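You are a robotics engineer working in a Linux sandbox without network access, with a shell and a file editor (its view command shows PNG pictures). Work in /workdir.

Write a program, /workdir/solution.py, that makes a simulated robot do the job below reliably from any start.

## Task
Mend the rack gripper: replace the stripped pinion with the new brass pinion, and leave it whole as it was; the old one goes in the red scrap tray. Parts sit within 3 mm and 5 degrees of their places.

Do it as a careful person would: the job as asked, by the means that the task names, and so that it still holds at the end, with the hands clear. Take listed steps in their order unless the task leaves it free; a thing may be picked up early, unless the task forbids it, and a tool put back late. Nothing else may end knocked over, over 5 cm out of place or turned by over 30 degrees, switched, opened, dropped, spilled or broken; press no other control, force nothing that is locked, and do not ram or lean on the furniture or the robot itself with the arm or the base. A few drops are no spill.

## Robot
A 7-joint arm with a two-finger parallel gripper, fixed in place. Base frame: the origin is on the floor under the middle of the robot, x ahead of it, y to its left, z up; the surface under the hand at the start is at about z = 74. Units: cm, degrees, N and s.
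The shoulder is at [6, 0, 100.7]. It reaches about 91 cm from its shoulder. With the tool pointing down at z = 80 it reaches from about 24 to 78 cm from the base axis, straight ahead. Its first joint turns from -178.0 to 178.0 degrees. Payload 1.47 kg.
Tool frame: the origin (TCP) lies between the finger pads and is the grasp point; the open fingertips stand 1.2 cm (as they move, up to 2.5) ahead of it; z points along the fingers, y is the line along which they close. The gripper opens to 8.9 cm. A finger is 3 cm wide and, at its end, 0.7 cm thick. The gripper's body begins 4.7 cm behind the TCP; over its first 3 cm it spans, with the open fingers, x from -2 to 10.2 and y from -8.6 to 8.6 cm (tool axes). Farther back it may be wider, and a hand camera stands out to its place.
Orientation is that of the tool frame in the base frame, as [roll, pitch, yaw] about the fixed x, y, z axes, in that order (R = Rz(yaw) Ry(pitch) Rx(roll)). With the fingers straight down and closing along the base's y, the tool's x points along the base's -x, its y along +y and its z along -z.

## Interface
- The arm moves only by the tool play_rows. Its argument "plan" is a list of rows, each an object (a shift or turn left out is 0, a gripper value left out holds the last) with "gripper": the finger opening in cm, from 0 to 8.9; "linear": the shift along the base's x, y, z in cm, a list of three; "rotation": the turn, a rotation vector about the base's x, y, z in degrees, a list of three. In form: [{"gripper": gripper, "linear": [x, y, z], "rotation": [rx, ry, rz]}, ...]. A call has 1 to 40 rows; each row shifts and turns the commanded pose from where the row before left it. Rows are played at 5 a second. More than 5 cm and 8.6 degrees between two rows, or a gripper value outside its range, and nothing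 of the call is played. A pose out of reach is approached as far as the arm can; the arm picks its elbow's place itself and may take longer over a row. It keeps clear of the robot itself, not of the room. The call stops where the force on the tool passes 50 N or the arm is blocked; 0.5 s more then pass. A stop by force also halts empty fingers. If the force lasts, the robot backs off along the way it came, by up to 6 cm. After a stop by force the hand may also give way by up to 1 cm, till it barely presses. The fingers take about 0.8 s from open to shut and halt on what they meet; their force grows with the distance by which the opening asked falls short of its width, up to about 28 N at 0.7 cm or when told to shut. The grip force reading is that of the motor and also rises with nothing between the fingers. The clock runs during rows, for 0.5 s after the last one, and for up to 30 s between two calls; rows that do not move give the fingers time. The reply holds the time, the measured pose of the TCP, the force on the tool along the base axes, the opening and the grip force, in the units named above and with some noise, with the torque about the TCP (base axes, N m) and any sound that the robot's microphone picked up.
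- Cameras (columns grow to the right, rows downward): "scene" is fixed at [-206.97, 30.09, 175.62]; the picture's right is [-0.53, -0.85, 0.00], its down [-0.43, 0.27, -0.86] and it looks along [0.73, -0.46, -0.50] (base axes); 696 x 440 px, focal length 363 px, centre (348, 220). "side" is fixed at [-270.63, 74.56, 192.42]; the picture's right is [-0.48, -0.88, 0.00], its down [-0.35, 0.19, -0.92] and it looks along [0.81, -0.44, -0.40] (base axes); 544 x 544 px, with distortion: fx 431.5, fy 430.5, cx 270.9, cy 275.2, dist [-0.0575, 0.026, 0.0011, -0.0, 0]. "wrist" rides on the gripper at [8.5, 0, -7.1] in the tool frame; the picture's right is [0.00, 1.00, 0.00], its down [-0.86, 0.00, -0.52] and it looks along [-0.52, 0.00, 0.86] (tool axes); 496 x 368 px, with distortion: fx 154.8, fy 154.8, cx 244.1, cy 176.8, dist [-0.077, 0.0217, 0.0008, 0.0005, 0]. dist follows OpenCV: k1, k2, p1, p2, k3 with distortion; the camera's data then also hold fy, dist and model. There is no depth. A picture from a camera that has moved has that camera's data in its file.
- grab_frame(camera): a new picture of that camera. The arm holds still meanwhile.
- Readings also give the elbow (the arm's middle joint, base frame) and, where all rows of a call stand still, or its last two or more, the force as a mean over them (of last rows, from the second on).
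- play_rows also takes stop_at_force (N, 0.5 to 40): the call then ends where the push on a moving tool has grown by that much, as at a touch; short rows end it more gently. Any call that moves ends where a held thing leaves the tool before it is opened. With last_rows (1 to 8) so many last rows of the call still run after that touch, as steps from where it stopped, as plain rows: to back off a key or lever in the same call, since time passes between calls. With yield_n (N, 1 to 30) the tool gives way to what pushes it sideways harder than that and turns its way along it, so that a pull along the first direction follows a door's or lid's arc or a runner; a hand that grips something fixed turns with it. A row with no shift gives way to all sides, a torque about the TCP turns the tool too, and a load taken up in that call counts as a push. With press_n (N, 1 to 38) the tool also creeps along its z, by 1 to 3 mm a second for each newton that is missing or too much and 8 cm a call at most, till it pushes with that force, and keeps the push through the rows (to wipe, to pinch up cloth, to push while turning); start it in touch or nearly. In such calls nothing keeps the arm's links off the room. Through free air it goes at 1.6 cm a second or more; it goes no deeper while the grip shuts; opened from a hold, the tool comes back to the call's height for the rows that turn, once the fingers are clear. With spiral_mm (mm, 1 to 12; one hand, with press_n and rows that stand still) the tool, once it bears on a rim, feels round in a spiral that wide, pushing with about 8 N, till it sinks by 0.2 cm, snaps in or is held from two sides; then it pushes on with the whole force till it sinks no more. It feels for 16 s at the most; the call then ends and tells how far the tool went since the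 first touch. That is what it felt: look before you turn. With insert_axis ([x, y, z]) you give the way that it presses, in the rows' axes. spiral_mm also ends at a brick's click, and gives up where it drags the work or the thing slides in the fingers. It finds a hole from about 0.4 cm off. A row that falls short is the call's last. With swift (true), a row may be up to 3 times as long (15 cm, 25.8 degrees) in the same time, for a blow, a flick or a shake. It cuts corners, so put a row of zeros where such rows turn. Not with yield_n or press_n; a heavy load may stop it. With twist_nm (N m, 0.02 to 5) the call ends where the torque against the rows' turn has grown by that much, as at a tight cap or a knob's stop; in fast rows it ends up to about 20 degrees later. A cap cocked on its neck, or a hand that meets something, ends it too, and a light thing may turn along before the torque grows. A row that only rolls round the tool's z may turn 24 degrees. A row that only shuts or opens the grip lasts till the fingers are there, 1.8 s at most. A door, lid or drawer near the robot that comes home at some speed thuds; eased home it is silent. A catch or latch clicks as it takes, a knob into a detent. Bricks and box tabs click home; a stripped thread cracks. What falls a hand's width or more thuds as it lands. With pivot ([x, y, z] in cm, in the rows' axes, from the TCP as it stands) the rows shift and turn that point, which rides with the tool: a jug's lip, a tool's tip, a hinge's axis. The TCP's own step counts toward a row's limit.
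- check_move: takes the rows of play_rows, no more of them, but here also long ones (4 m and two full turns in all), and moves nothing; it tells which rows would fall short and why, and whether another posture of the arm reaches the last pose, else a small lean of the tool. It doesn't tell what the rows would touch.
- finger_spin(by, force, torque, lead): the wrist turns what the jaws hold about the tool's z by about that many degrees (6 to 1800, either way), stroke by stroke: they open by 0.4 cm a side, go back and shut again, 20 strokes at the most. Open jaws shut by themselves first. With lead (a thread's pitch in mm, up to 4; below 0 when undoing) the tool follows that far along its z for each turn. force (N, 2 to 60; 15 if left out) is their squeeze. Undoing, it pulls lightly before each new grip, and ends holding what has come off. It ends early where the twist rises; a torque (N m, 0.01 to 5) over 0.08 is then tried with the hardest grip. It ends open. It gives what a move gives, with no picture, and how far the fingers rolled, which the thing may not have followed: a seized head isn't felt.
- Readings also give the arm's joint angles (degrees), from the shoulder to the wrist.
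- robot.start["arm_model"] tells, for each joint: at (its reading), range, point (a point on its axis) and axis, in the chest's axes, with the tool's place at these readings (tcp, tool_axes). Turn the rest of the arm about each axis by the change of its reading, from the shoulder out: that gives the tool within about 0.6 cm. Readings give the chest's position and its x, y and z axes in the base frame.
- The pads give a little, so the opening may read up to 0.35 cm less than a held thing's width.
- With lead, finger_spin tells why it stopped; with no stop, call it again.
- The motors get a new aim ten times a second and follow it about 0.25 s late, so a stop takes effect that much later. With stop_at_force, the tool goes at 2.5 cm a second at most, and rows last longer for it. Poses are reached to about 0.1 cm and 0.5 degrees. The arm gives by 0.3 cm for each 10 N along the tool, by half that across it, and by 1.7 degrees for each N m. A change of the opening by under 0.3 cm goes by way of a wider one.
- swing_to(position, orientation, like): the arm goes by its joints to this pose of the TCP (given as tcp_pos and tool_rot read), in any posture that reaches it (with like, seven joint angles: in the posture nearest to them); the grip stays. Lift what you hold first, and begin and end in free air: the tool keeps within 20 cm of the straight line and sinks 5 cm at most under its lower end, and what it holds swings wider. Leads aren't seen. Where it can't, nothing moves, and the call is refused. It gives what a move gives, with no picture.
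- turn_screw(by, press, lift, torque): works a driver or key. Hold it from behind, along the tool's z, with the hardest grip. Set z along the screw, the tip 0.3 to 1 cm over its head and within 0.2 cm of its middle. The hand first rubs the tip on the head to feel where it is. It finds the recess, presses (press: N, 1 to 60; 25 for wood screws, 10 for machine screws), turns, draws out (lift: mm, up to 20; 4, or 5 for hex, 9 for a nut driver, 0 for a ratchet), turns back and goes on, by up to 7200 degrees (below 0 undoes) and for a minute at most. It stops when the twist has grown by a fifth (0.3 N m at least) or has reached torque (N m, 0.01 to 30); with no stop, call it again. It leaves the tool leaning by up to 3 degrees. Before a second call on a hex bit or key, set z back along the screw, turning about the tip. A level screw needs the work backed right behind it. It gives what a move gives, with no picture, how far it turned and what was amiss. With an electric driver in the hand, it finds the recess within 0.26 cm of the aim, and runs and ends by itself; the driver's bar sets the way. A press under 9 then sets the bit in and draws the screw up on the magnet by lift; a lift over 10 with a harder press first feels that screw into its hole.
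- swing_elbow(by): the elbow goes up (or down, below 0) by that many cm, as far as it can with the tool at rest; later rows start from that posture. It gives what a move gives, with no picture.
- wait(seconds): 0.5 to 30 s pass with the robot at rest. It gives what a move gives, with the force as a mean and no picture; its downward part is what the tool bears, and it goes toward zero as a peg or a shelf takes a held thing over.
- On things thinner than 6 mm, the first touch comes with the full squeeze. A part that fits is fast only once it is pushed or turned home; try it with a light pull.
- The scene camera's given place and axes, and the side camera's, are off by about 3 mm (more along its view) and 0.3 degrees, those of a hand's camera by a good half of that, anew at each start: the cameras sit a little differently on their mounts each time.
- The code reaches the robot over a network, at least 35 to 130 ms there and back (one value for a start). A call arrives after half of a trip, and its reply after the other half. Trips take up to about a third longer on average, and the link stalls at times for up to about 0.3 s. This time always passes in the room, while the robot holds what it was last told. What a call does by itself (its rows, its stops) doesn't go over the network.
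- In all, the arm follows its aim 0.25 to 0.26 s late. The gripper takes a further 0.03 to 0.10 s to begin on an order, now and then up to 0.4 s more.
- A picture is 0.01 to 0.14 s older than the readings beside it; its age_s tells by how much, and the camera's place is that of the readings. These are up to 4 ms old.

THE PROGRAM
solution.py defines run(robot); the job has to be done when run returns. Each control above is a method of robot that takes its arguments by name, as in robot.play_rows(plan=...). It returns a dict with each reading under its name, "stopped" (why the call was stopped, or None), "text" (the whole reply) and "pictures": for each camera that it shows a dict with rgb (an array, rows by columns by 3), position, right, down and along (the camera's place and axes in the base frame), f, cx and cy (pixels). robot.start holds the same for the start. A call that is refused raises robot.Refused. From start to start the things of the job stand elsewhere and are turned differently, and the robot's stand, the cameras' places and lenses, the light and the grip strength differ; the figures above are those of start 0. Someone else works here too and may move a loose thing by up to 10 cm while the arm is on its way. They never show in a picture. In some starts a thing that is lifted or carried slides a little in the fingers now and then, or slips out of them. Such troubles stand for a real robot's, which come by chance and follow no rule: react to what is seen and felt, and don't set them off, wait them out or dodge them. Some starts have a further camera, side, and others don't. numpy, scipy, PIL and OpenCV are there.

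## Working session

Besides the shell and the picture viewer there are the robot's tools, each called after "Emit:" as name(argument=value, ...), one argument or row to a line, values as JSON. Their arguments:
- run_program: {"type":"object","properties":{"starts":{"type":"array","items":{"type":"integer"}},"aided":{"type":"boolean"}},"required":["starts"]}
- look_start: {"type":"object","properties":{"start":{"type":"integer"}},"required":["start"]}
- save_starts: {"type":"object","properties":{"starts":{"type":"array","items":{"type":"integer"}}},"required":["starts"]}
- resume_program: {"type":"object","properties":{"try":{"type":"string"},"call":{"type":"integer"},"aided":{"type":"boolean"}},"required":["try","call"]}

Start 0 reads:
time_s: 0.0
tcp_pos: [36.76, 19.53, 110.74]
tool_rot: [-180.0, 0.0, 180.0]
contact_force: [0.5, -0.2, -0.1]
torque: [-0.04, 0.01, -0.01]
gripper_width: 8.88
finger_force: 0.1
joint angles: [60.3, -23.5, -21.5, 115.0, -8.4, 87.1, -139.1]
elbow: [4.05, -7.05, 129.44]
chest position: [-0.0, 0.01, 100.7]
chest axes: [[1.0, 0.0, 0.0], [0.0, 1.0, 0.0], [0.0, 0.0, 1.0]]
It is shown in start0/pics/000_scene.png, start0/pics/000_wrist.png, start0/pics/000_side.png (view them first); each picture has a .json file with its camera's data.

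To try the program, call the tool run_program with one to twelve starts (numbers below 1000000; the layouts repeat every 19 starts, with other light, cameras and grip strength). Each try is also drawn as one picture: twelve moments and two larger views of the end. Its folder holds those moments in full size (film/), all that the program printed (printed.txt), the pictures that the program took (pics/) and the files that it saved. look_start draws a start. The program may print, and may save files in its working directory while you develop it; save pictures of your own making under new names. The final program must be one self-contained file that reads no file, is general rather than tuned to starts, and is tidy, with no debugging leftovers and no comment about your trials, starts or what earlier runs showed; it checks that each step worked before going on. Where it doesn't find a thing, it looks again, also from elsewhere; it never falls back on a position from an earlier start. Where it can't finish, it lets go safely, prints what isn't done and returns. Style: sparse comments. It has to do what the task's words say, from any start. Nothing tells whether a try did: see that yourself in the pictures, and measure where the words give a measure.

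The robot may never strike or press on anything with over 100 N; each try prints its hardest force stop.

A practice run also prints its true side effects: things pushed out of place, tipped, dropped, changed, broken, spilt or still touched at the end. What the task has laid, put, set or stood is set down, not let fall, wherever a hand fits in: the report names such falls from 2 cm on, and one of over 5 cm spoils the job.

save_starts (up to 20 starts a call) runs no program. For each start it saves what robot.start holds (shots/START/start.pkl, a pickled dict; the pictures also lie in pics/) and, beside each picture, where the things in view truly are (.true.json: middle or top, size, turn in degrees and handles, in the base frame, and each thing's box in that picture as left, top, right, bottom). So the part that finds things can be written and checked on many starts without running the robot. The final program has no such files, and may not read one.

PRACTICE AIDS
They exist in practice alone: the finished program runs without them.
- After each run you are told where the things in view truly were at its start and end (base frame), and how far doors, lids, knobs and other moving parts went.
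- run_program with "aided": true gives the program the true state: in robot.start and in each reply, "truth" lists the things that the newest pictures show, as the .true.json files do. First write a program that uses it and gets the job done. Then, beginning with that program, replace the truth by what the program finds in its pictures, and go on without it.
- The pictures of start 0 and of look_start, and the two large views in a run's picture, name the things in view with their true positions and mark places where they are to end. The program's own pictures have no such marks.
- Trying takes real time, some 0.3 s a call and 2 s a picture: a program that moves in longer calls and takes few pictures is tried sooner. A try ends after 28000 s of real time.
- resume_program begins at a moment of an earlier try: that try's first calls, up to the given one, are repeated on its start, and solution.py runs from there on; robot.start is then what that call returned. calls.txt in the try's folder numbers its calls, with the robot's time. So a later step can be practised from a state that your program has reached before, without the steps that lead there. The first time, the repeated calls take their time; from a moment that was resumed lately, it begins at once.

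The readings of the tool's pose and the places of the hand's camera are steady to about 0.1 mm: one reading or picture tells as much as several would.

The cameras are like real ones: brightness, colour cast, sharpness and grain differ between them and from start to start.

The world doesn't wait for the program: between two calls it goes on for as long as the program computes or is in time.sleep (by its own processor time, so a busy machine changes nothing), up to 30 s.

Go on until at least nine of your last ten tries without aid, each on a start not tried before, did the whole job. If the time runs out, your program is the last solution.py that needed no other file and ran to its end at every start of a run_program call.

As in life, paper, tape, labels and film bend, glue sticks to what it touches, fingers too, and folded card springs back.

```bash
cd /workdir; ls -laR . | head -50; for f in start0/pics/*.json; do echo $f; cat $f; echo; done; nproc; python3 -c "import cv2, numpy, scipy; print(cv2.__version__, numpy.__version__, scipy.__version__)"
```

```text
.:
total 16
drwxr-xr-x  4 agent agent 4096 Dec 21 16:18 .
drwxr-xr-x 22 root  root  4096 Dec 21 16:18 ..
drwxr-xr-x  2 agent agent 4096 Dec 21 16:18 pics
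drwxr-xr-x  3 agent agent 4096 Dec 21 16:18 start0

./pics:
total 8
drwxr-xr-x 2 agent agent 4096 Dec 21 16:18 .
drwxr-xr-x 4 agent agent 4096 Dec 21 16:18 ..

./start0:
total 12
drwxr-xr-x 3 agent agent 4096 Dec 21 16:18 .
drwxr-xr-x 4 agent agent 4096 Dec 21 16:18 ..
drwxr-xr-x 2 agent agent 4096 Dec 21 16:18 pics

./start0/pics:
total 1020
drwxr-xr-x 2 agent agent   4096 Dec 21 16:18 .
drwxr-xr-x 3 agent agent   4096 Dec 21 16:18 ..
-rw-r--r-- 1 agent agent    199 Jan  1  1970 000_scene.json
-rw-r--r-- 1 agent agent 407437 Jan  1  1970 000_scene.png
-rw-r--r-- 1 agent agent    272 Jan  1  1970 000_side.json
-rw-r--r-- 1 agent agent 346618 Jan  1  1970 000_side.png
-rw-r--r-- 1 agent agent    271 Jan  1  1970 000_wrist.json
-rw-r--r-- 1 agent agent 265258 Jan  1  1970 000_wrist.png
start0/pics/000_scene.json
{"position": [-206.97, 30.09, 175.62], "right": [-0.5277, -0.8494, 0.0], "down": [-0.4284, 0.2662, -0.8635], "along": [0.7335, -0.4557, -0.5044], "f": 363.1, "cx": 348.0, "cy": 220.0, "age_s": 0.107}
start0/pics/000_side.json
{"position": [-270.63, 74.56, 192.42], "right": [-0.4801, -0.8772, 0.0], "down": [-0.3469, 0.1898, -0.9185], "along": [0.8057, -0.441, -0.3954], "f": 431.5, "cx": 270.9, "cy": 275.2, "fy": 430.5, "dist": [-0.0575, 0.026, 0.0011, -0.0, 0], "model": "radial", "age_s": 0.09}
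start0/pics/000_wrist.json
{"position": [28.21, 19.68, 117.84], "right": [0.0006, 1.0, 0.0002], "down": [0.8564, -0.0006, 0.5164], "along": [0.5164, -0.0001, -0.8564], "f": 154.8, "cx": 244.1, "cy": 176.8, "fy": 154.8, "dist": [-0.077, 0.0217, 0.0008, 0.0005, 0], "model": "radial", "age_s": 0.095}
2
4.12.0 2.3.5 1.16.1
```

View /workdir/start0/pics/000_scene.png

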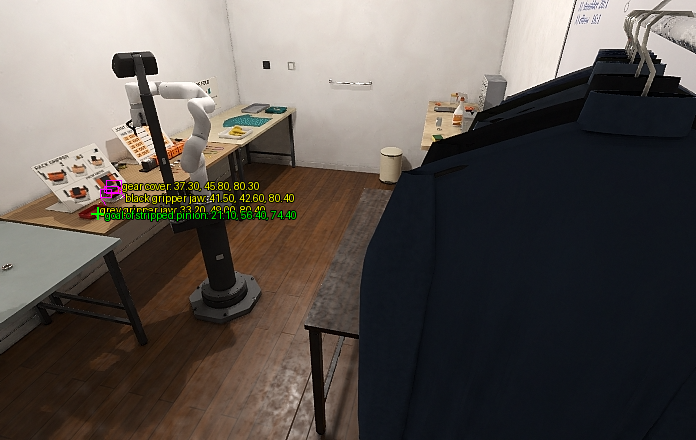

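View /workdir/start0/pics/000_wrist.png

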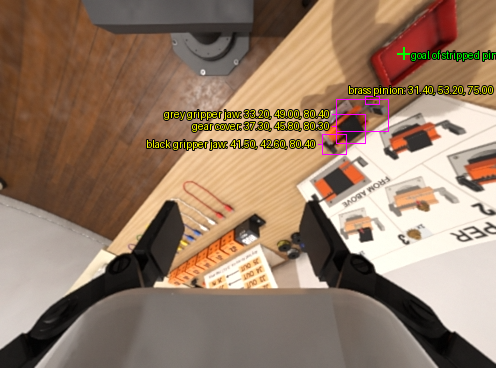

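View /workdir/start0/pics/000_side.png

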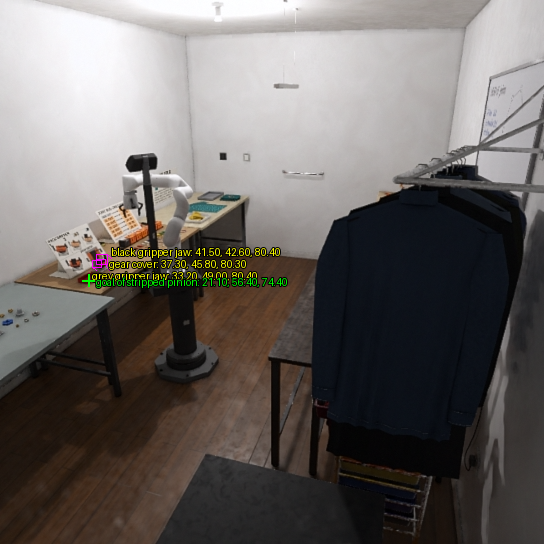

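Emit:
save_starts(
  starts=[0,1,2,3,4,5,6,7,8,9,10,11,12,13,14,15,16,17,18],
)

```text
shots/0: start.pkl, pics/000_scene.true.json, pics/000_wrist.true.json, pics/000_side.true.json
shots/1: start.pkl, pics/000_scene.true.json, pics/000_wrist.true.json, pics/000_side.true.json
shots/2: start.pkl, pics/000_scene.true.json, pics/000_wrist.true.json, pics/000_side.true.json
shots/3: start.pkl, pics/000_scene.true.json, pics/000_wrist.true.json, pics/000_side.true.json
shots/4: start.pkl, pics/000_scene.true.json, pics/000_wrist.true.json, pics/000_side.true.json
shots/5: start.pkl, pics/000_scene.true.json, pics/000_wrist.true.json, pics/000_side.true.json
shots/6: start.pkl, pics/000_scene.true.json, pics/000_wrist.true.json, pics/000_side.true.json
shots/7: start.pkl, pics/000_scene.true.json, pics/000_wrist.true.json, pics/000_side.true.json
shots/8: start.pkl, pics/000_scene.true.json, pics/000_wrist.true.json, pics/000_side.true.json
shots/9: start.pkl, pics/000_scene.true.json, pics/000_wrist.true.json, pics/000_side.true.json
shots/10: start.pkl, pics/000_scene.true.json, pics/000_wrist.true.json, pics/000_side.true.json
shots/11: start.pkl, pics/000_scene.true.json, pics/000_wrist.true.json, pics/000_side.true.json
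shots/12: start.pkl, pics/000_scene.true.json, pics/000_wrist.true.json, pics/000_side.true.json
shots/13: start.pkl, pics/000_scene.true.json, pics/000_wrist.true.json, pics/000_side.true.json
shots/14: start.pkl, pics/000_scene.true.json, pics/000_wrist.true.json, pics/000_side.true.json
shots/15: start.pkl, pics/000_scene.true.json, pics/000_wrist.true.json, pics/000_side.true.json
shots/16: start.pkl, pics/000_scene.true.json, pics/000_wrist.true.json, pics/000_side.true.json
shots/17: start.pkl, pics/000_scene.true.json, pics/000_wrist.true.json, pics/000_side.true.json
shots/18: start.pkl, pics/000_scene.true.json, pics/000_wrist.true.json, pics/000_side.true.json
```

Emit:
look_start(
  start=1,
)

```text
time_s: 0.0
tcp_pos: [22.07, 38.86, 110.35]
tool_rot: [-180.0, 0.0, -180.0]
contact_force: [0.5, 1.0, -0.4]
torque: [0.03, 0.01, -0.01]
gripper_width: 8.87
finger_force: 0.0
joint angles: [66.2, -10.9, 1.2, 106.1, 0.2, 84.7, -112.7]
elbow: [5.91, -0.16, 130.29]
chest position: [-0.01, 0.0, 100.7]
chest axes: [[1.0, 0.0, 0.0], [0.0, 1.0, 0.0], [0.0, 0.0, 1.0]]
pictures: runs/002_start1/pics/000_scene.png, runs/002_start1/pics/000_wrist.png, runs/002_start1/pics/000_side.png
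```

```bash
cd /workdir; cat shots/0/pics/*.true.json; ls shots/0/pics; python3 -c "
import pickle
d=pickle.load(open('shots/0/start.pkl','rb'))
for k,v in d.items():
    if k=='pictures':
        for c,p in v.items(): print(c,{a:(b if a!='rgb' else b.shape) for a,b in p.items()})
    else: print(k,v)
"
```

```text
{"time_s": 0.0, "things": [{"name": "brass pinion", "centre": [31.4, 53.2, 75.0], "size": [2.8, 2.8, 2.0], "yaw": 78.0, "tilt": 0, "foot_top_z": [74.0, 76.0]}, {"name": "gear cover", "centre": [37.3, 45.8, 80.3], "size": [4.4, 5.3, 1.6], "yaw": -45.0, "tilt": 0, "foot_top_z": [79.5, 81.1], "box": [104, 186, 118, 192]}, {"name": "red scrap tray", "top": [21.1, 56.4, 74.4], "size": [11.0, 8.0], "yaw": -45.0}, {"name": "black gripper jaw", "centre": [41.5, 42.6, 80.4], "moves": "slides", "axis": [-0.71, 0.71, 0.0], "now": 0.0, "shut_open": [0.0, 2.0], "box": [106, 180, 121, 193]}, {"name": "grey gripper jaw", "centre": [33.2, 49.0, 80.4], "moves": "slides", "axis": [0.71, -0.71, 0.0], "now": 0.0, "shut_open": [0.0, 2.0], "box": [100, 189, 111, 197]}]}{"time_s": 0.0, "things": [{"name": "brass pinion", "centre": [31.4, 53.2, 75.0], "size": [2.8, 2.8, 2.0], "yaw": 78.0, "tilt": 0, "foot_top_z": [74.0, 76.0]}, {"name": "gear cover", "centre": [37.3, 45.8, 80.3], "size": [4.4, 5.3, 1.6], "yaw": -45.0, "tilt": 0, "foot_top_z": [79.5, 81.1], "box": [96, 259, 105, 264]}, {"name": "red scrap tray", "top": [21.1, 56.4, 74.4], "size": [11.0, 8.0], "yaw": -45.0}, {"name": "black gripper jaw", "centre": [41.5, 42.6, 80.4], "moves": "slides", "axis": [-0.71, 0.71, 0.0], "now": 0.0, "shut_open": [0.0, 2.0], "box": [96, 254, 107, 264]}, {"name": "grey gripper jaw", "centre": [33.2, 49.0, 80.4], "moves": "slides", "axis": [0.71, -0.71, 0.0], "now": 0.0, "shut_open": [0.0, 2.0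], "box": [92, 260, 101, 267]}]}{"time_s": 0.0, "things": [{"name": "brass pinion", "centre": [31.4, 53.2, 75.0], "size": [2.8, 2.8, 2.0], "yaw": 78.0, "tilt": 0, "foot_top_z": [74.0, 76.0], "box": [365, 96, 379, 104]}, {"name": "gear cover", "centre": [37.3, 45.8, 80.3], "size": [4.4, 5.3, 1.6], "yaw": -45.0, "tilt": 0, "foot_top_z": [79.5, 81.1], "box": [336, 114, 365, 143]}, {"name": "red scrap tray", "top": [21.1, 56.4, 74.4], "size": [11.0, 8.0], "yaw": -45.0}, {"name": "black gripper jaw", "centre": [41.5, 42.6, 80.4], "moves": "slides", "axis": [-0.71, 0.71, 0.0], "now": 0.0, "shut_open": [0.0, 2.0], "box": [322, 134, 346, 154]}, {"name": "grey gripper jaw", "centre": [33.2, 49.0, 80.4], "moves": "slides", "axis": [0.71, -0.71, 0.0], "now": 0.0, "shut_open": [0.0, 2.0], "box": [336, 99, 388, 131]}]}000_scene.json
000_scene.png
000_scene.true.json
000_side.json
000_side.png
000_side.true.json
000_wrist.json
000_wrist.png
000_wrist.true.json
stopped None
text time_s: 0.0
tcp_pos: [36.76, 19.53, 110.74]
tool_rot: [-180.0, 0.0, 180.0]
contact_force: [0.5, -0.2, -0.1]
torque: [-0.04, 0.01, -0.01]
gripper_width: 8.88
finger_force: 0.1
joint angles: [60.3, -23.5, -21.5, 115.0, -8.4, 87.1, -139.1]
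elbow: [4.05, -7.05, 129.44]
chest position: [-0.0, 0.01, 100.7]
chest axes: [[1.0, 0.0, 0.0], [0.0, 1.0, 0.0], [0.0, 0.0, 1.0]]
time_s 0.0
tcp_pos [36.76, 19.53, 110.74]
tool_rot [-180.0, 0.0, 180.0]
contact_force [0.5, -0.2, -0.1]
torque [-0.04, 0.01, -0.01]
gripper_width 8.88
finger_force 0.1
joint angles [60.3, -23.5, -21.5, 115.0, -8.4, 87.1, -139.1]
elbow [4.05, -7.05, 129.44]
chest position [-0.0, 0.01, 100.7]
chest axes [[1.0, 0.0, 0.0], [0.0, 1.0, 0.0], [0.0, 0.0, 1.0]]
scene {'position': array([-206.97,   30.09,  175.62]), 'right': array([-0.5277, -0.8494,  0.    ]), 'down': array([-0.4284,  0.2662, -0.8635]), 'along': array([ 0.7335, -0.4557, -0.5044]), 'f': 363.1, 'cx': 348.0, 'cy': 220.0, 'age_s': 0.107, 'rgb': (440, 696, 3)}
wrist {'position': array([ 28.21,  19.68, 117.84]), 'right': array([6.e-04, 1.e+00, 2.e-04]), 'down': array([ 8.564e-01, -6.000e-04,  5.164e-01]), 'along': array([ 5.164e-01, -1.000e-04, -8.564e-01]), 'f': 154.8, 'cx': 244.1, 'cy': 176.8, 'fy': 154.8, 'dist': array([-0.077 ,  0.0217,  0.0008,  0.0005,  0.    ]), 'model': 'radial', 'age_s': 0.095, 'rgb': (368, 496, 3)}
side {'position': array([-270.63,   74.56,  192.42]), 'right': array([-0.4801, -0.8772,  0.    ]), 'down': array([-0.3469,  0.1898, -0.9185]), 'along': array([ 0.8057, -0.441 , -0.3954]), 'f': 431.5, 'cx': 270.9, 'cy': 275.2, 'fy': 430.5, 'dist': array([-0.0575,  0.026 ,  0.0011, -0.    ,  0.    ]), 'model': 'radial', 'age_s': 0.09, 'rgb': (544, 544, 3)}
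arm_model {'at': [60.35, -23.52, -21.53, 114.98, -8.45, 87.11, -139.1], 'range': [[-175.0, 175.0], [-116.0, 118.0], [-175.0, 175.0], [-3.0, 181.0], [-175.0, 175.0], [-95.0, 178.0], [-175.0, 175.0]], 'point': [[6.0, 0.0, 0.0], [6.0, 0.0, 0.0], [0.21, -10.16, 26.87], [4.1, -7.22, 28.81], [31.0, 14.56, 34.74], [31.0, 14.56, 34.74], [36.75, 19.53, 25.03]], 'axis': [[0.0, 0.0, 1.0], [-0.869, 0.4947, 0.0], [-0.1975, -0.3469, 0.9169], [-0.6419, 0.7526, 0.1465], [0.755, 0.6538, -0.0507], [-0.6546, 0.7559, -0.0003], [0.0001, -0.0003, -1.0]], 'slides': [False, False, False, False, False, False, False], 'tcp': [36.75, 19.53, 10.05], 'tool_axes': [[-1.0, 0.0001, 0.0], [0.0001, 1.0, -0.0003], [0.0001, -0.0003, -1.0]]}
```

```bash
cd /workdir; mkdir -p tmp; python3 -c "
import pickle,cv2,numpy as np
ims=[]
for s in range(19):
    d=pickle.load(open(f'shots/{s}/start.pkl','rb'))
    im=d['pictures']['wrist']['rgb'][:,:,::-1].copy()
    cv2.putText(im,str(s),(5,25),0,0.8,(0,255,0),2)
    ims.append(im); print(s,d['tcp_pos'],d['tool_rot'],list(d['pictures']),im.shape,d['pictures']['wrist']['f'])
ims.append(ims[0]*0)
for k in range(0,20,12):
    sub=ims[k:k+12]
    cv2.imwrite(f'tmp/m{k}.png',np.vstack([np.hstack(sub[i:i+4]) for i in range(0,len(sub),4)]))
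"
```

```text
0 [36.76, 19.53, 110.74] [-180.0, 0.0, 180.0] ['scene', 'wrist', 'side'] (368, 496, 3) 154.8
1 [22.07, 38.86, 110.35] [-180.0, 0.0, -180.0] ['scene', 'wrist', 'side'] (368, 496, 3) 154.8
2 [11.16, 41.18, 107.61] [180.0, 0.0, 180.0] ['scene', 'wrist', 'side'] (368, 496, 3) 154.8
3 [22.39, 30.12, 110.54] [-180.0, 0.0, 180.0] ['scene', 'wrist', 'side'] (368, 496, 3) 154.8
4 [40.45, 25.96, 104.98] [180.0, 0.0, -180.0] ['scene', 'wrist', 'side'] (368, 496, 3) 154.8
5 [30.75, 42.25, 103.4] [-180.0, 0.0, 180.0] ['scene', 'wrist', 'side'] (368, 496, 3) 154.8
6 [2.68, 37.85, 103.07] [-180.0, 0.0, -180.0] ['scene', 'wrist', 'side'] (368, 496, 3) 154.8
7 [-1.35, 44.57, 105.74] [-180.0, 0.0, 180.0] ['scene', 'wrist', 'side'] (368, 496, 3) 154.8
8 [-3.22, 39.03, 103.86] [-180.0, 0.0, 180.0] ['scene', 'wrist', 'side'] (368, 496, 3) 154.8
9 [19.96, 37.65, 107.58] [-180.0, 0.0, -180.0] ['scene', 'wrist', 'side'] (368, 496, 3) 154.8
10 [20.08, 41.82, 101.09] [180.0, 0.0, -180.0] ['scene', 'wrist', 'side'] (368, 496, 3) 154.8
11 [1.9, 51.54, 103.31] [180.0, 0.0, 180.0] ['scene', 'wrist', 'side'] (368, 496, 3) 154.8
12 [15.69, 33.15, 102.34] [180.0, 0.0, -180.0] ['scene', 'wrist', 'side'] (368, 496, 3) 154.8
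13 [12.6, 45.06, 102.72] [180.0, 0.0, -180.0] ['scene', 'wrist', 'side'] (368, 496, 3) 154.8
14 [-15.01, 44.67, 102.01] [-180.0, 0.0, -180.0] ['scene', 'wrist', 'side'] (368, 496, 3) 154.8
15 [36.15, 39.26, 110.41] [180.0, 0.0, -180.0] ['scene', 'wrist', 'side'] (368, 496, 3) 154.8
16 [-3.62, 36.99, 106.13] [-180.0, 0.0, -180.0] ['scene', 'wrist', 'side'] (368, 496, 3) 154.8
17 [2.15, 36.51, 106.92] [-180.0, 0.0, -180.0] ['scene', 'wrist', 'side'] (368, 496, 3) 154.8
18 [-10.87, 36.74, 100.66] [-180.0, 0.0, -180.0] ['scene', 'wrist', 'side'] (368, 496, 3) 154.8
```

View /workdir/tmp/m0.png

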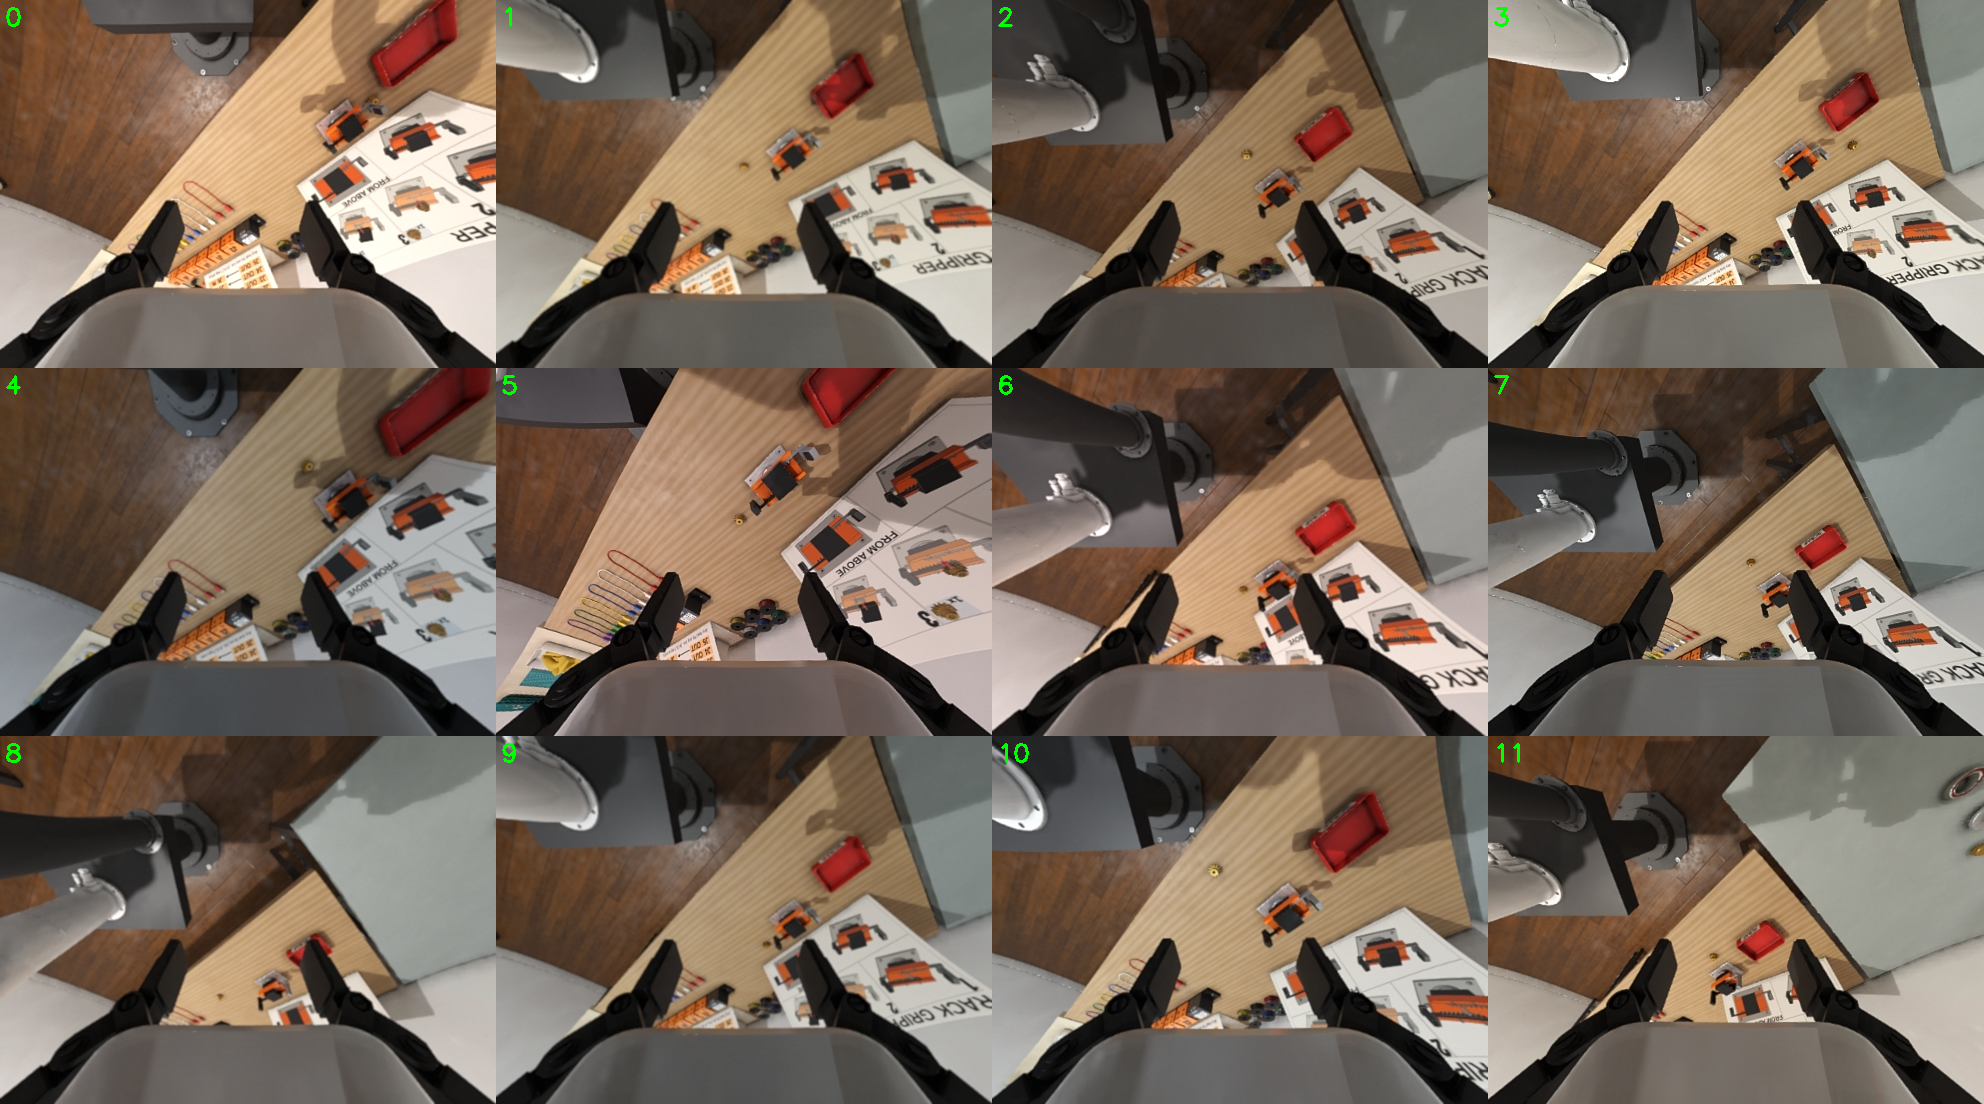

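```bash
cd /workdir; python3 -c "
import json,pickle,numpy as np
for s in range(19):
    t=json.load(open(f'shots/{s}/pics/000_wrist.true.json'))
    d=pickle.load(open(f'shots/{s}/start.pkl','rb'))
    print(s,d['tcp_pos'],d['chest position'])
    for th in t['things']:
        print('   ',{k:v for k,v in th.items() if k not in('box','moves','shut_open','tilt')})
" | cut -c1-170
```

```text
0 [36.76, 19.53, 110.74] [-0.0, 0.01, 100.7]
    {'name': 'brass pinion', 'centre': [31.4, 53.2, 75.0], 'size': [2.8, 2.8, 2.0], 'yaw': 78.0, 'foot_top_z': [74.0, 76.0]}
    {'name': 'gear cover', 'centre': [37.3, 45.8, 80.3], 'size': [4.4, 5.3, 1.6], 'yaw': -45.0, 'foot_top_z': [79.5, 81.1]}
    {'name': 'red scrap tray', 'top': [21.1, 56.4, 74.4], 'size': [11.0, 8.0], 'yaw': -45.0}
    {'name': 'black gripper jaw', 'centre': [41.5, 42.6, 80.4], 'axis': [-0.71, 0.71, 0.0], 'now': 0.0}
    {'name': 'grey gripper jaw', 'centre': [33.2, 49.0, 80.4], 'axis': [0.71, -0.71, 0.0], 'now': 0.0}
1 [22.07, 38.86, 110.35] [-0.01, 0.0, 100.7]
    {'name': 'brass pinion', 'centre': [35.9, 40.1, 75.0], 'size': [2.8, 2.8, 2.0], 'yaw': -104.0, 'foot_top_z': [74.0, 76.0]}
    {'name': 'gear cover', 'centre': [30.3, 52.9, 80.3], 'size': [4.4, 5.3, 1.6], 'yaw': -45.0, 'foot_top_z': [79.5, 81.1]}
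    {'name': 'red scrap tray', 'top': [14.0, 63.5, 74.4], 'size': [11.0, 8.0], 'yaw': -45.0}
    {'name': 'black gripper jaw', 'centre': [34.4, 49.7, 80.4], 'axis': [-0.71, 0.71, 0.0], 'now': 0.0}
    {'name': 'grey gripper jaw', 'centre': [26.1, 56.1, 80.4], 'axis': [0.71, -0.71, 0.0], 'now': 0.0}
    {'name': 'red scrap tray', 'centre': [14.0, 63.5, 75.4], 'size': [12.0, 9.0, 2.8], 'yaw': -45.0, 'foot_top_z': [74.0, 76.8]}
2 [11.16, 41.18, 107.61] [-0.01, 0.01, 100.69]
    {'name': 'brass pinion', 'centre': [19.8, 43.9, 75.0], 'size': [2.8, 2.8, 2.0], 'yaw': 98.0, 'foot_top_z': [74.0, 76.0]}
    {'name': 'gear cover', 'centre': [30.3, 52.9, 80.3], 'size': [4.4, 5.3, 1.6], 'yaw': -45.0, 'foot_top_z': [79.5, 81.1]}
    {'name': 'red scrap tray', 'top': [14.0, 63.5, 74.4], 'size': [11.0, 8.0], 'yaw': -45.0}
    {'name': 'grey gripper jaw', 'centre': [26.1, 56.1, 80.4], 'axis': [0.71, -0.71, 0.0], 'now': 0.0}
    {'name': 'black gripper jaw', 'centre': [34.4, 49.7, 80.4], 'axis': [-0.71, 0.71, 0.0], 'now': 0.0}
    {'name': 'red scrap tray', 'centre': [14.0, 63.5, 75.4], 'size': [12.0, 9.0, 2.8], 'yaw': -45.0, 'foot_top_z': [74.0, 76.8]}
3 [22.39, 30.12, 110.54] [0.0, -0.02, 100.7]
    {'name': 'brass pinion', 'centre': [29.0, 66.4, 75.0], 'size': [2.8, 2.8, 2.0], 'yaw': -154.0, 'foot_top_z': [74.0, 76.0]}
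    {'name': 'gear cover', 'centre': [33.8, 49.4, 80.3], 'size': [4.4, 5.3, 1.6], 'yaw': -45.0, 'foot_top_z': [79.5, 81.1]}
    {'name': 'red scrap tray', 'top': [17.5, 60.0, 74.4], 'size': [11.0, 8.0], 'yaw': -45.0}
    {'name': 'black gripper jaw', 'centre': [38.0, 46.2, 80.4], 'axis': [-0.71, 0.71, 0.0], 'now': 0.0}
    {'name': 'grey gripper jaw', 'centre': [29.6, 52.5, 80.4], 'axis': [0.71, -0.71, 0.0], 'now': 0.0}
4 [40.45, 25.96, 104.98] [0.0, -0.0, 100.7]
    {'name': 'brass pinion', 'centre': [34.2, 40.0, 75.0], 'size': [2.8, 2.8, 2.0], 'yaw': -104.0, 'foot_top_z': [74.0, 76.0]}
    {'name': 'gear cover', 'centre': [40.9, 49.4, 80.3], 'size': [4.4, 5.3, 1.6], 'yaw': -45.0, 'foot_top_z': [79.5, 81.1]}
    {'name': 'red scrap tray', 'top': [24.6, 60.0, 74.4], 'size': [11.0, 8.0], 'yaw': -45.0}
    {'name': 'black gripper jaw', 'centre': [45.0, 46.2, 80.4], 'axis': [-0.71, 0.71, 0.0], 'now': 0.0}
    {'name': 'grey gripper jaw', 'centre': [36.7, 52.5, 80.4], 'axis': [0.71, -0.71, 0.0], 'now': 0.0}
    {'name': 'red lead', 'centre': [66.2, 8.2, 74.3], 'corners': [[60.3, 4.6, 74.2], [62.6, 2.1, 74.2], [74.0, 12.3, 74.6], [70.3, 16.0, 74.6]], 'top_z': 74.6}
    {'name': 'red plug', 'centre': [71.8, 17.5, 74.6], 'size': [1.5, 1.3, 4.8], 'yaw': -45.0, 'foot_top_z': [74.0, 75.3]}
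    {'name': 'gripper leaflet', 'centre': [53.9, 63.2, 87.3], 'size': [42.0, 19.3, 26.5], 'yaw': -35.0, 'foot_top_z': [74.0, 100.5]}
5 [30.75, 42.25, 103.4] [0.01, 0.01, 100.7]
    {'name': 'brass pinion', 'centre': [36.6, 41.9, 75.0], 'size': [2.8, 2.8, 2.0], 'yaw': -154.0, 'foot_top_z': [74.0, 76.0]}
    {'name': 'gear cover', 'centre': [26.7, 49.4, 80.3], 'size': [4.4, 5.3, 1.6], 'yaw': -45.0, 'foot_top_z': [79.5, 81.1]}
    {'name': 'red scrap tray', 'top': [10.5, 60.0, 74.4], 'size': [11.0, 8.0], 'yaw': -45.0}
    {'name': 'black gripper jaw', 'centre': [30.9, 46.2, 80.4], 'axis': [-0.71, 0.71, 0.0], 'now': 0.0}
    {'name': 'grey gripper jaw', 'centre': [22.6, 52.5, 80.4], 'axis': [0.71, -0.71, 0.0], 'now': 0.0}
    {'name': 'gripper leaflet', 'centre': [36.1, 74.0, 87.3], 'size': [42.0, 19.3, 26.5], 'yaw': -38.0, 'foot_top_z': [74.0, 100.5]}
    {'name': 'red scrap tray', 'centre': [10.5, 60.0, 75.4], 'size': [12.0, 9.0, 2.8], 'yaw': -45.0, 'foot_top_z': [74.0, 76.8]}
6 [2.68, 37.85, 103.07] [-0.01, -0.01, 100.69]
    {'name': 'brass pinion', 'centre': [32.5, 40.1, 75.0], 'size': [2.8, 2.8, 2.0], 'yaw': 14.0, 'foot_top_z': [74.0, 76.0]}
    {'name': 'gear cover', 'centre': [26.7, 49.4, 80.3], 'size': [4.4, 5.3, 1.6], 'yaw': -45.0, 'foot_top_z': [79.5, 81.1]}
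    {'name': 'red scrap tray', 'top': [10.5, 60.0, 74.4], 'size': [11.0, 8.0], 'yaw': -45.0}
    {'name': 'grey gripper jaw', 'centre': [22.6, 52.5, 80.4], 'axis': [0.71, -0.71, 0.0], 'now': 0.0}
    {'name': 'red scrap tray', 'centre': [10.5, 60.0, 75.4], 'size': [12.0, 9.0, 2.8], 'yaw': -45.0, 'foot_top_z': [74.0, 76.8]}
    {'name': 'black gripper jaw', 'centre': [30.9, 46.2, 80.4], 'axis': [-0.71, 0.71, 0.0], 'now': 0.0}
7 [-1.35, 44.57, 105.74] [0.01, 0.0, 100.69]
    {'name': 'brass pinion', 'centre': [19.8, 50.7, 75.0], 'size': [2.8, 2.8, 2.0], 'yaw': -88.0, 'foot_top_z': [74.0, 76.0]}
    {'name': 'gear cover', 'centre': [30.3, 60.0, 80.3], 'size': [4.4, 5.3, 1.6], 'yaw': -45.0, 'foot_top_z': [79.5, 81.1]}
    {'name': 'red scrap tray', 'top': [14.0, 70.6, 74.4], 'size': [11.0, 8.0], 'yaw': -45.0}
    {'name': 'grey gripper jaw', 'centre': [26.1, 63.1, 80.4], 'axis': [0.71, -0.71, 0.0], 'now': 0.0}
    {'name': 'red scrap tray', 'centre': [14.0, 70.6, 75.4], 'size': [12.0, 9.0, 2.8], 'yaw': -45.0, 'foot_top_z': [74.0, 76.8]}
8 [-3.22, 39.03, 103.86] [0.01, 0.0, 100.71]
    {'name': 'brass pinion', 'centre': [51.6, 28.9, 75.0], 'size': [2.8, 2.8, 2.0], 'yaw': -41.0, 'foot_top_z': [74.0, 76.0]}
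    {'name': 'gear cover', 'centre': [40.9, 49.4, 80.3], 'size': [4.4, 5.3, 1.6], 'yaw': -45.0, 'foot_top_z': [79.5, 81.1]}
    {'name': 'red scrap tray', 'top': [24.6, 60.0, 74.4], 'size': [11.0, 8.0], 'yaw': -45.0}
9 [19.96, 37.65, 107.58] [-0.01, -0.01, 100.69]
    {'name': 'brass pinion', 'centre': [48.7, 47.0, 75.0], 'size': [2.8, 2.8, 2.0], 'yaw': -54.0, 'foot_top_z': [74.0, 76.0]}
    {'name': 'gear cover', 'centre': [37.3, 52.9, 80.3], 'size': [4.4, 5.3, 1.6], 'yaw': -45.0, 'foot_top_z': [79.5, 81.1]}
    {'name': 'red scrap tray', 'top': [21.1, 63.5, 74.4], 'size': [11.0, 8.0], 'yaw': -45.0}
    {'name': 'grey gripper jaw', 'centre': [33.2, 56.1, 80.4], 'axis': [0.71, -0.71, 0.0], 'now': 0.0}
    {'name': 'black gripper jaw', 'centre': [41.5, 49.7, 80.4], 'axis': [-0.71, 0.71, 0.0], 'now': 0.0}
    {'name': 'red scrap tray', 'centre': [21.1, 63.5, 75.4], 'size': [12.0, 9.0, 2.8], 'yaw': -45.0, 'foot_top_z': [74.0, 76.8]}
10 [20.08, 41.82, 101.09] [0.0, -0.01, 100.71]
    {'name': 'brass pinion', 'centre': [21.1, 36.9, 75.0], 'size': [2.8, 2.8, 2.0], 'yaw': -58.0, 'foot_top_z': [74.0, 76.0]}
    {'name': 'gear cover', 'centre': [30.3, 52.9, 80.3], 'size': [4.4, 5.3, 1.6], 'yaw': -45.0, 'foot_top_z': [79.5, 81.1]}
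    {'name': 'red scrap tray', 'top': [14.0, 63.5, 74.4], 'size': [11.0, 8.0], 'yaw': -45.0}
    {'name': 'grey gripper jaw', 'centre': [26.1, 56.1, 80.4], 'axis': [0.71, -0.71, 0.0], 'now': 0.0}
    {'name': 'black gripper jaw', 'centre': [34.4, 49.7, 80.4], 'axis': [-0.71, 0.71, 0.0], 'now': 0.0}
    {'name': 'red scrap tray', 'centre': [14.0, 63.5, 75.4], 'size': [12.0, 9.0, 2.8], 'yaw': -45.0, 'foot_top_z': [74.0, 76.8]}
11 [1.9, 51.54, 103.31] [0.01, 0.01, 100.7]
    {'name': 'brass pinion', 'centre': [32.1, 45.5, 75.0], 'size': [2.8, 2.8, 2.0], 'yaw': -170.0, 'foot_top_z': [74.0, 76.0]}
    {'name': 'gear cover', 'centre': [40.9, 49.4, 80.3], 'size': [4.4, 5.3, 1.6], 'yaw': -45.0, 'foot_top_z': [79.5, 81.1]}
    {'name': 'red scrap tray', 'top': [24.6, 60.0, 74.4], 'size': [11.0, 8.0], 'yaw': -45.0}
    {'name': 'red scrap tray', 'centre': [24.6, 60.0, 75.4], 'size': [12.0, 9.0, 2.8], 'yaw': -45.0, 'foot_top_z': [74.0, 76.8]}
    {'name': 'grey gripper jaw', 'centre': [36.7, 52.5, 80.4], 'axis': [0.71, -0.71, 0.0], 'now': 0.0}
12 [15.69, 33.15, 102.34] [-0.01, -0.0, 100.68]
    {'name': 'brass pinion', 'centre': [25.6, 49.9, 75.0], 'size': [2.8, 2.8, 2.0], 'yaw': -175.0, 'foot_top_z': [74.0, 76.0]}
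    {'name': 'gear cover', 'centre': [26.7, 63.5, 80.3], 'size': [4.4, 5.3, 1.6], 'yaw': -45.0, 'foot_top_z': [79.5, 81.1]}
    {'name': 'red scrap tray', 'top': [10.5, 74.1, 74.4], 'size': [11.0, 8.0], 'yaw': -45.0}
    {'name': 'black gripper jaw', 'centre': [30.9, 60.3, 80.4], 'axis': [-0.71, 0.71, 0.0], 'now': 0.0}
    {'name': 'grey gripper jaw', 'centre': [22.6, 66.7, 80.4], 'axis': [0.71, -0.71, 0.0], 'now': 0.0}
13 [12.6, 45.06, 102.72] [-0.01, -0.01, 100.71]
    {'name': 'brass pinion', 'centre': [35.7, 43.4, 75.0], 'size': [2.8, 2.8, 2.0], 'yaw': -84.0, 'foot_top_z': [74.0, 76.0]}
    {'name': 'gear cover', 'centre': [19.7, 56.4, 80.3], 'size': [4.4, 5.3, 1.6], 'yaw': -45.0, 'foot_top_z': [79.5, 81.1]}
    {'name': 'red scrap tray', 'top': [14.7, 44.5, 74.4], 'size': [11.0, 8.0], 'yaw': -29.0}
    {'name': 'black gripper jaw', 'centre': [23.8, 53.3, 80.4], 'axis': [-0.71, 0.71, 0.0], 'now': 0.0}
    {'name': 'grey gripper jaw', 'centre': [15.5, 59.6, 80.4], 'axis': [0.71, -0.71, 0.0], 'now': 0.0}
    {'name': 'red scrap tray', 'centre': [14.7, 44.5, 75.4], 'size': [12.0, 9.0, 2.8], 'yaw': -29.0, 'foot_top_z': [74.0, 76.8]}
    {'name': 'gripper leaflet', 'centre': [30.9, 75.8, 87.3], 'size': [42.0, 19.3, 26.5], 'yaw': -37.0, 'foot_top_z': [74.0, 100.5]}
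14 [-15.01, 44.67, 102.01] [0.0, -0.01, 100.73]
    {'name': 'brass pinion', 'centre': [37.3, 32.8, 75.0], 'size': [2.8, 2.8, 2.0], 'yaw': -22.0, 'foot_top_z': [74.0, 76.0]}
    {'name': 'gear cover', 'centre': [23.2, 52.9, 80.3], 'size': [4.4, 5.3, 1.6], 'yaw': -45.0, 'foot_top_z': [79.5, 81.1]}
    {'name': 'red scrap tray', 'top': [6.9, 63.5, 74.4], 'size': [11.0, 8.0], 'yaw': -45.0}
    {'name': 'red scrap tray', 'centre': [6.9, 63.5, 75.4], 'size': [12.0, 9.0, 2.8], 'yaw': -45.0, 'foot_top_z': [74.0, 76.8]}
    {'name': 'grey gripper jaw', 'centre': [19.0, 56.1, 80.4], 'axis': [0.71, -0.71, 0.0], 'now': 0.0}
15 [36.15, 39.26, 110.41] [-0.01, 0.01, 100.7]
    {'name': 'brass pinion', 'centre': [54.5, 6.5, 75.0], 'size': [2.8, 2.8, 2.0], 'yaw': 10.0, 'foot_top_z': [74.0, 76.0]}
    {'name': 'gear cover', 'centre': [48.8, 11.0, 80.3], 'size': [4.4, 5.3, 1.6], 'yaw': -90.0, 'foot_top_z': [79.5, 81.1]}
    {'name': 'red scrap tray', 'top': [44.8, 30.0, 74.4], 'size': [11.0, 8.0], 'yaw': -90.0}
    {'name': 'red scrap tray', 'centre': [44.8, 30.0, 75.4], 'size': [12.0, 9.0, 2.8], 'yaw': -90.0, 'foot_top_z': [74.0, 76.8]}
    {'name': 'grey gripper jaw', 'centre': [48.1, 16.2, 80.4], 'axis': [0.0, -1.0, 0.0], 'now': 0.0}
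16 [-3.62, 36.99, 106.13] [0.01, 0.0, 100.7]
    {'name': 'brass pinion', 'centre': [16.2, 45.7, 75.0], 'size': [2.8, 2.8, 2.0], 'yaw': -93.0, 'foot_top_z': [74.0, 76.0]}
    {'name': 'gear cover', 'centre': [33.8, 49.4, 80.3], 'size': [4.4, 5.3, 1.6], 'yaw': -45.0, 'foot_top_z': [79.5, 81.1]}
    {'name': 'red scrap tray', 'top': [17.5, 60.0, 74.4], 'size': [11.0, 8.0], 'yaw': -45.0}
    {'name': 'red scrap tray', 'centre': [17.5, 60.0, 75.4], 'size': [12.0, 9.0, 2.8], 'yaw': -45.0, 'foot_top_z': [74.0, 76.8]}
    {'name': 'grey gripper jaw', 'centre': [29.6, 52.5, 80.4], 'axis': [0.71, -0.71, 0.0], 'now': 0.0}
17 [2.15, 36.51, 106.92] [-0.01, 0.0, 100.69]
    {'name': 'brass pinion', 'centre': [50.9, 47.8, 75.0], 'size': [2.8, 2.8, 2.0], 'yaw': 82.0, 'foot_top_z': [74.0, 76.0]}
    {'name': 'gear cover', 'centre': [37.3, 45.8, 80.3], 'size': [4.4, 5.3, 1.6], 'yaw': -45.0, 'foot_top_z': [79.5, 81.1]}
    {'name': 'red scrap tray', 'top': [31.3, 36.1, 74.4], 'size': [11.0, 8.0], 'yaw': 165.0}
    {'name': 'grey gripper jaw', 'centre': [33.2, 49.0, 80.4], 'axis': [0.71, -0.71, 0.0], 'now': 0.0}
    {'name': 'red scrap tray', 'centre': [31.3, 36.1, 75.4], 'size': [12.0, 9.0, 2.8], 'yaw': 165.0, 'foot_top_z': [74.0, 76.8]}
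18 [-10.87, 36.74, 100.66] [0.0, -0.01, 100.71]
    {'name': 'brass pinion', 'centre': [8.5, 50.9, 75.0], 'size': [2.8, 2.8, 2.0], 'yaw': 49.0, 'foot_top_z': [74.0, 76.0]}
    {'name': 'gear cover', 'centre': [23.2, 60.0, 80.3], 'size': [4.4, 5.3, 1.6], 'yaw': -45.0, 'foot_top_z': [79.5, 81.1]}
    {'name': 'red scrap tray', 'top': [6.9, 70.6, 74.4], 'size': [11.0, 8.0], 'yaw': -45.0}
    {'name': 'grey gripper jaw', 'centre': [19.0, 63.1, 80.4], 'axis': [0.71, -0.71, 0.0], 'now': 0.0}
```

```bash
cd /workdir; cat > lib0.py <<'EOF'
import numpy as np, cv2, pickle
from scipy.spatial.transform import Rotation as Rot

def rmat(rpy): return Rot.from_euler('xyz', rpy, degrees=True).as_matrix()
def unit(v):
    v=np.asarray(v,float); return v/np.linalg.norm(v)
def tool(head, tilt=0.0):
    """Fingers down, camera looking toward heading `head`; tilt>0 swings the fingers toward that heading."""
    R0=np.array([[-1,0,0],[0,1,0],[0,0,-1.0]])
    return Rot.from_euler('z',head,degrees=True).as_matrix()@Rot.from_euler('y',-tilt,degrees=True).as_matrix()@R0

class Arm:
    def __init__(s,robot):
        s.r=robot; s.last=robot.start
        s.p=np.array(s.last['tcp_pos'],float); s.R=rmat(s.last['tool_rot']); s.n=0
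    def rows(s,p,R,step=4.0,ang=7.5):
        d=np.asarray(p,float)-s.p; rv=Rot.from_matrix(R@s.R.T).as_rotvec(degrees=True)
        n=max(1,int(np.ceil(max(np.linalg.norm(d)/step,np.linalg.norm(rv)/ang))))
        return [{'linear':(d/n).tolist(),'rotation':(rv/n).tolist()} for _ in range(n)]
    def sync(s):
        s.p=np.array(s.last['tcp_pos'],float); s.R=rmat(s.last['tool_rot'])
    def go(s,p,R=None,step=4.0,grip=None,tag='',**kw):
        R=s.R if R is None else R
        rows=s.rows(p,R,step)
        if grip is not None: rows[0]['gripper']=grip
        for i in range(0,len(rows),40):
            s.last=s.r.play_rows(plan=rows[i:i+40],**kw)
            if s.last['stopped']: break
        s.show(tag,p)
        if s.last['stopped'] or np.linalg.norm(np.array(s.last['tcp_pos'])-p)>0.5: s.sync()
        else: s.p=np.array(p,float); s.R=R
        return s.last
    def show(s,tag,p=None):
        l=s.last
        print(tag,'t',l['time_s'],'aim',None if p is None else np.round(p,2),'at',l['tcp_pos'],l['tool_rot'],'F',l['contact_force'],'T',l['torque'],'w',l['gripper_width'],'g',l['finger_force'],'stop',l['stopped'])
    def grip(s,w,n=1):
        s.last=s.r.play_rows(plan=[{'gripper':w}]*n); s.show('grip'); return s.last
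    def snap(s,name):
        o=s.r.grab_frame(camera='wrist')
        pic=dict(o['pictures']['wrist']); pic['tcp']=o.get('tcp_pos'); pic['rot']=o.get('tool_rot'); pic['truth']=o.get('truth'); pic['w']=o.get('gripper_width')
        pickle.dump(pic,open(f'{name}.pkl','wb'))
        return pic
def truth(o,name):
    t=o['truth']
    t=t['things'] if isinstance(t,dict) else t
    return [x for x in t if x['name']==name]
EOF
cat > body.py <<'EOF'

def run(robot):
    a=Arm(robot)
    print(robot.start['truth'])
    c=np.array(truth(robot.start,'gear cover')[0]['centre']); yaw=truth(robot.start,'gear cover')[0]['yaw']
    u=np.array([np.cos(np.radians(yaw)),np.sin(np.radians(yaw)),0]); v=np.array([-u[1],u[0],0]); Z=np.array([0,0,1.])
    H=yaw+90
    L=np.array([36.1,74.0,87.3]); lu=np.array([np.cos(np.radians(-38)),np.sin(np.radians(-38)),0]); lv=np.array([-lu[1],lu[0],0])
    a.go(L-20*lv+12*Z,tool(52,45)); print(a.last['text']); print(list(a.last['pictures'])); a.snap('leaf0')
    k=1
    for dz,dv in ((10,-5),(-1,-13)):
        for du in ((-13,0,13) if dz>0 else (13,0,-13)):
            a.go(L+dv*lv+dz*Z+du*lu+2*Z,tool(52,40)); a.snap(f'leaf{k}'); k+=1
    a.go(c+14*Z,tool(H)); a.snap('g0')
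    a.go(c+7*Z+3*v,tool(H)); a.snap('g1')
    a.go(c+7*Z+5*v,tool(H,-25)); a.snap('g2')
    a.go(c+7*Z,tool(H)); 
    a.go(c+5*Z-6*v,tool(H,25)); a.snap('g3')
    a.go(c+8*Z,tool(H)); 
    a.go(c+7*Z+2*u,tool(H-90)); a.snap('g4')
    a.go(c+8*Z,tool(H)); 
    a.go(c+7*Z-2*u,tool(H+90)); a.snap('g5')
    print(a.last['text'])
    a.go(c+7*Z-2*v,tool(H+170)); a.snap('g6')
    print(a.last['text'])
EOF
cat lib0.py body.py > solution.py
```

```text
(no output)
```

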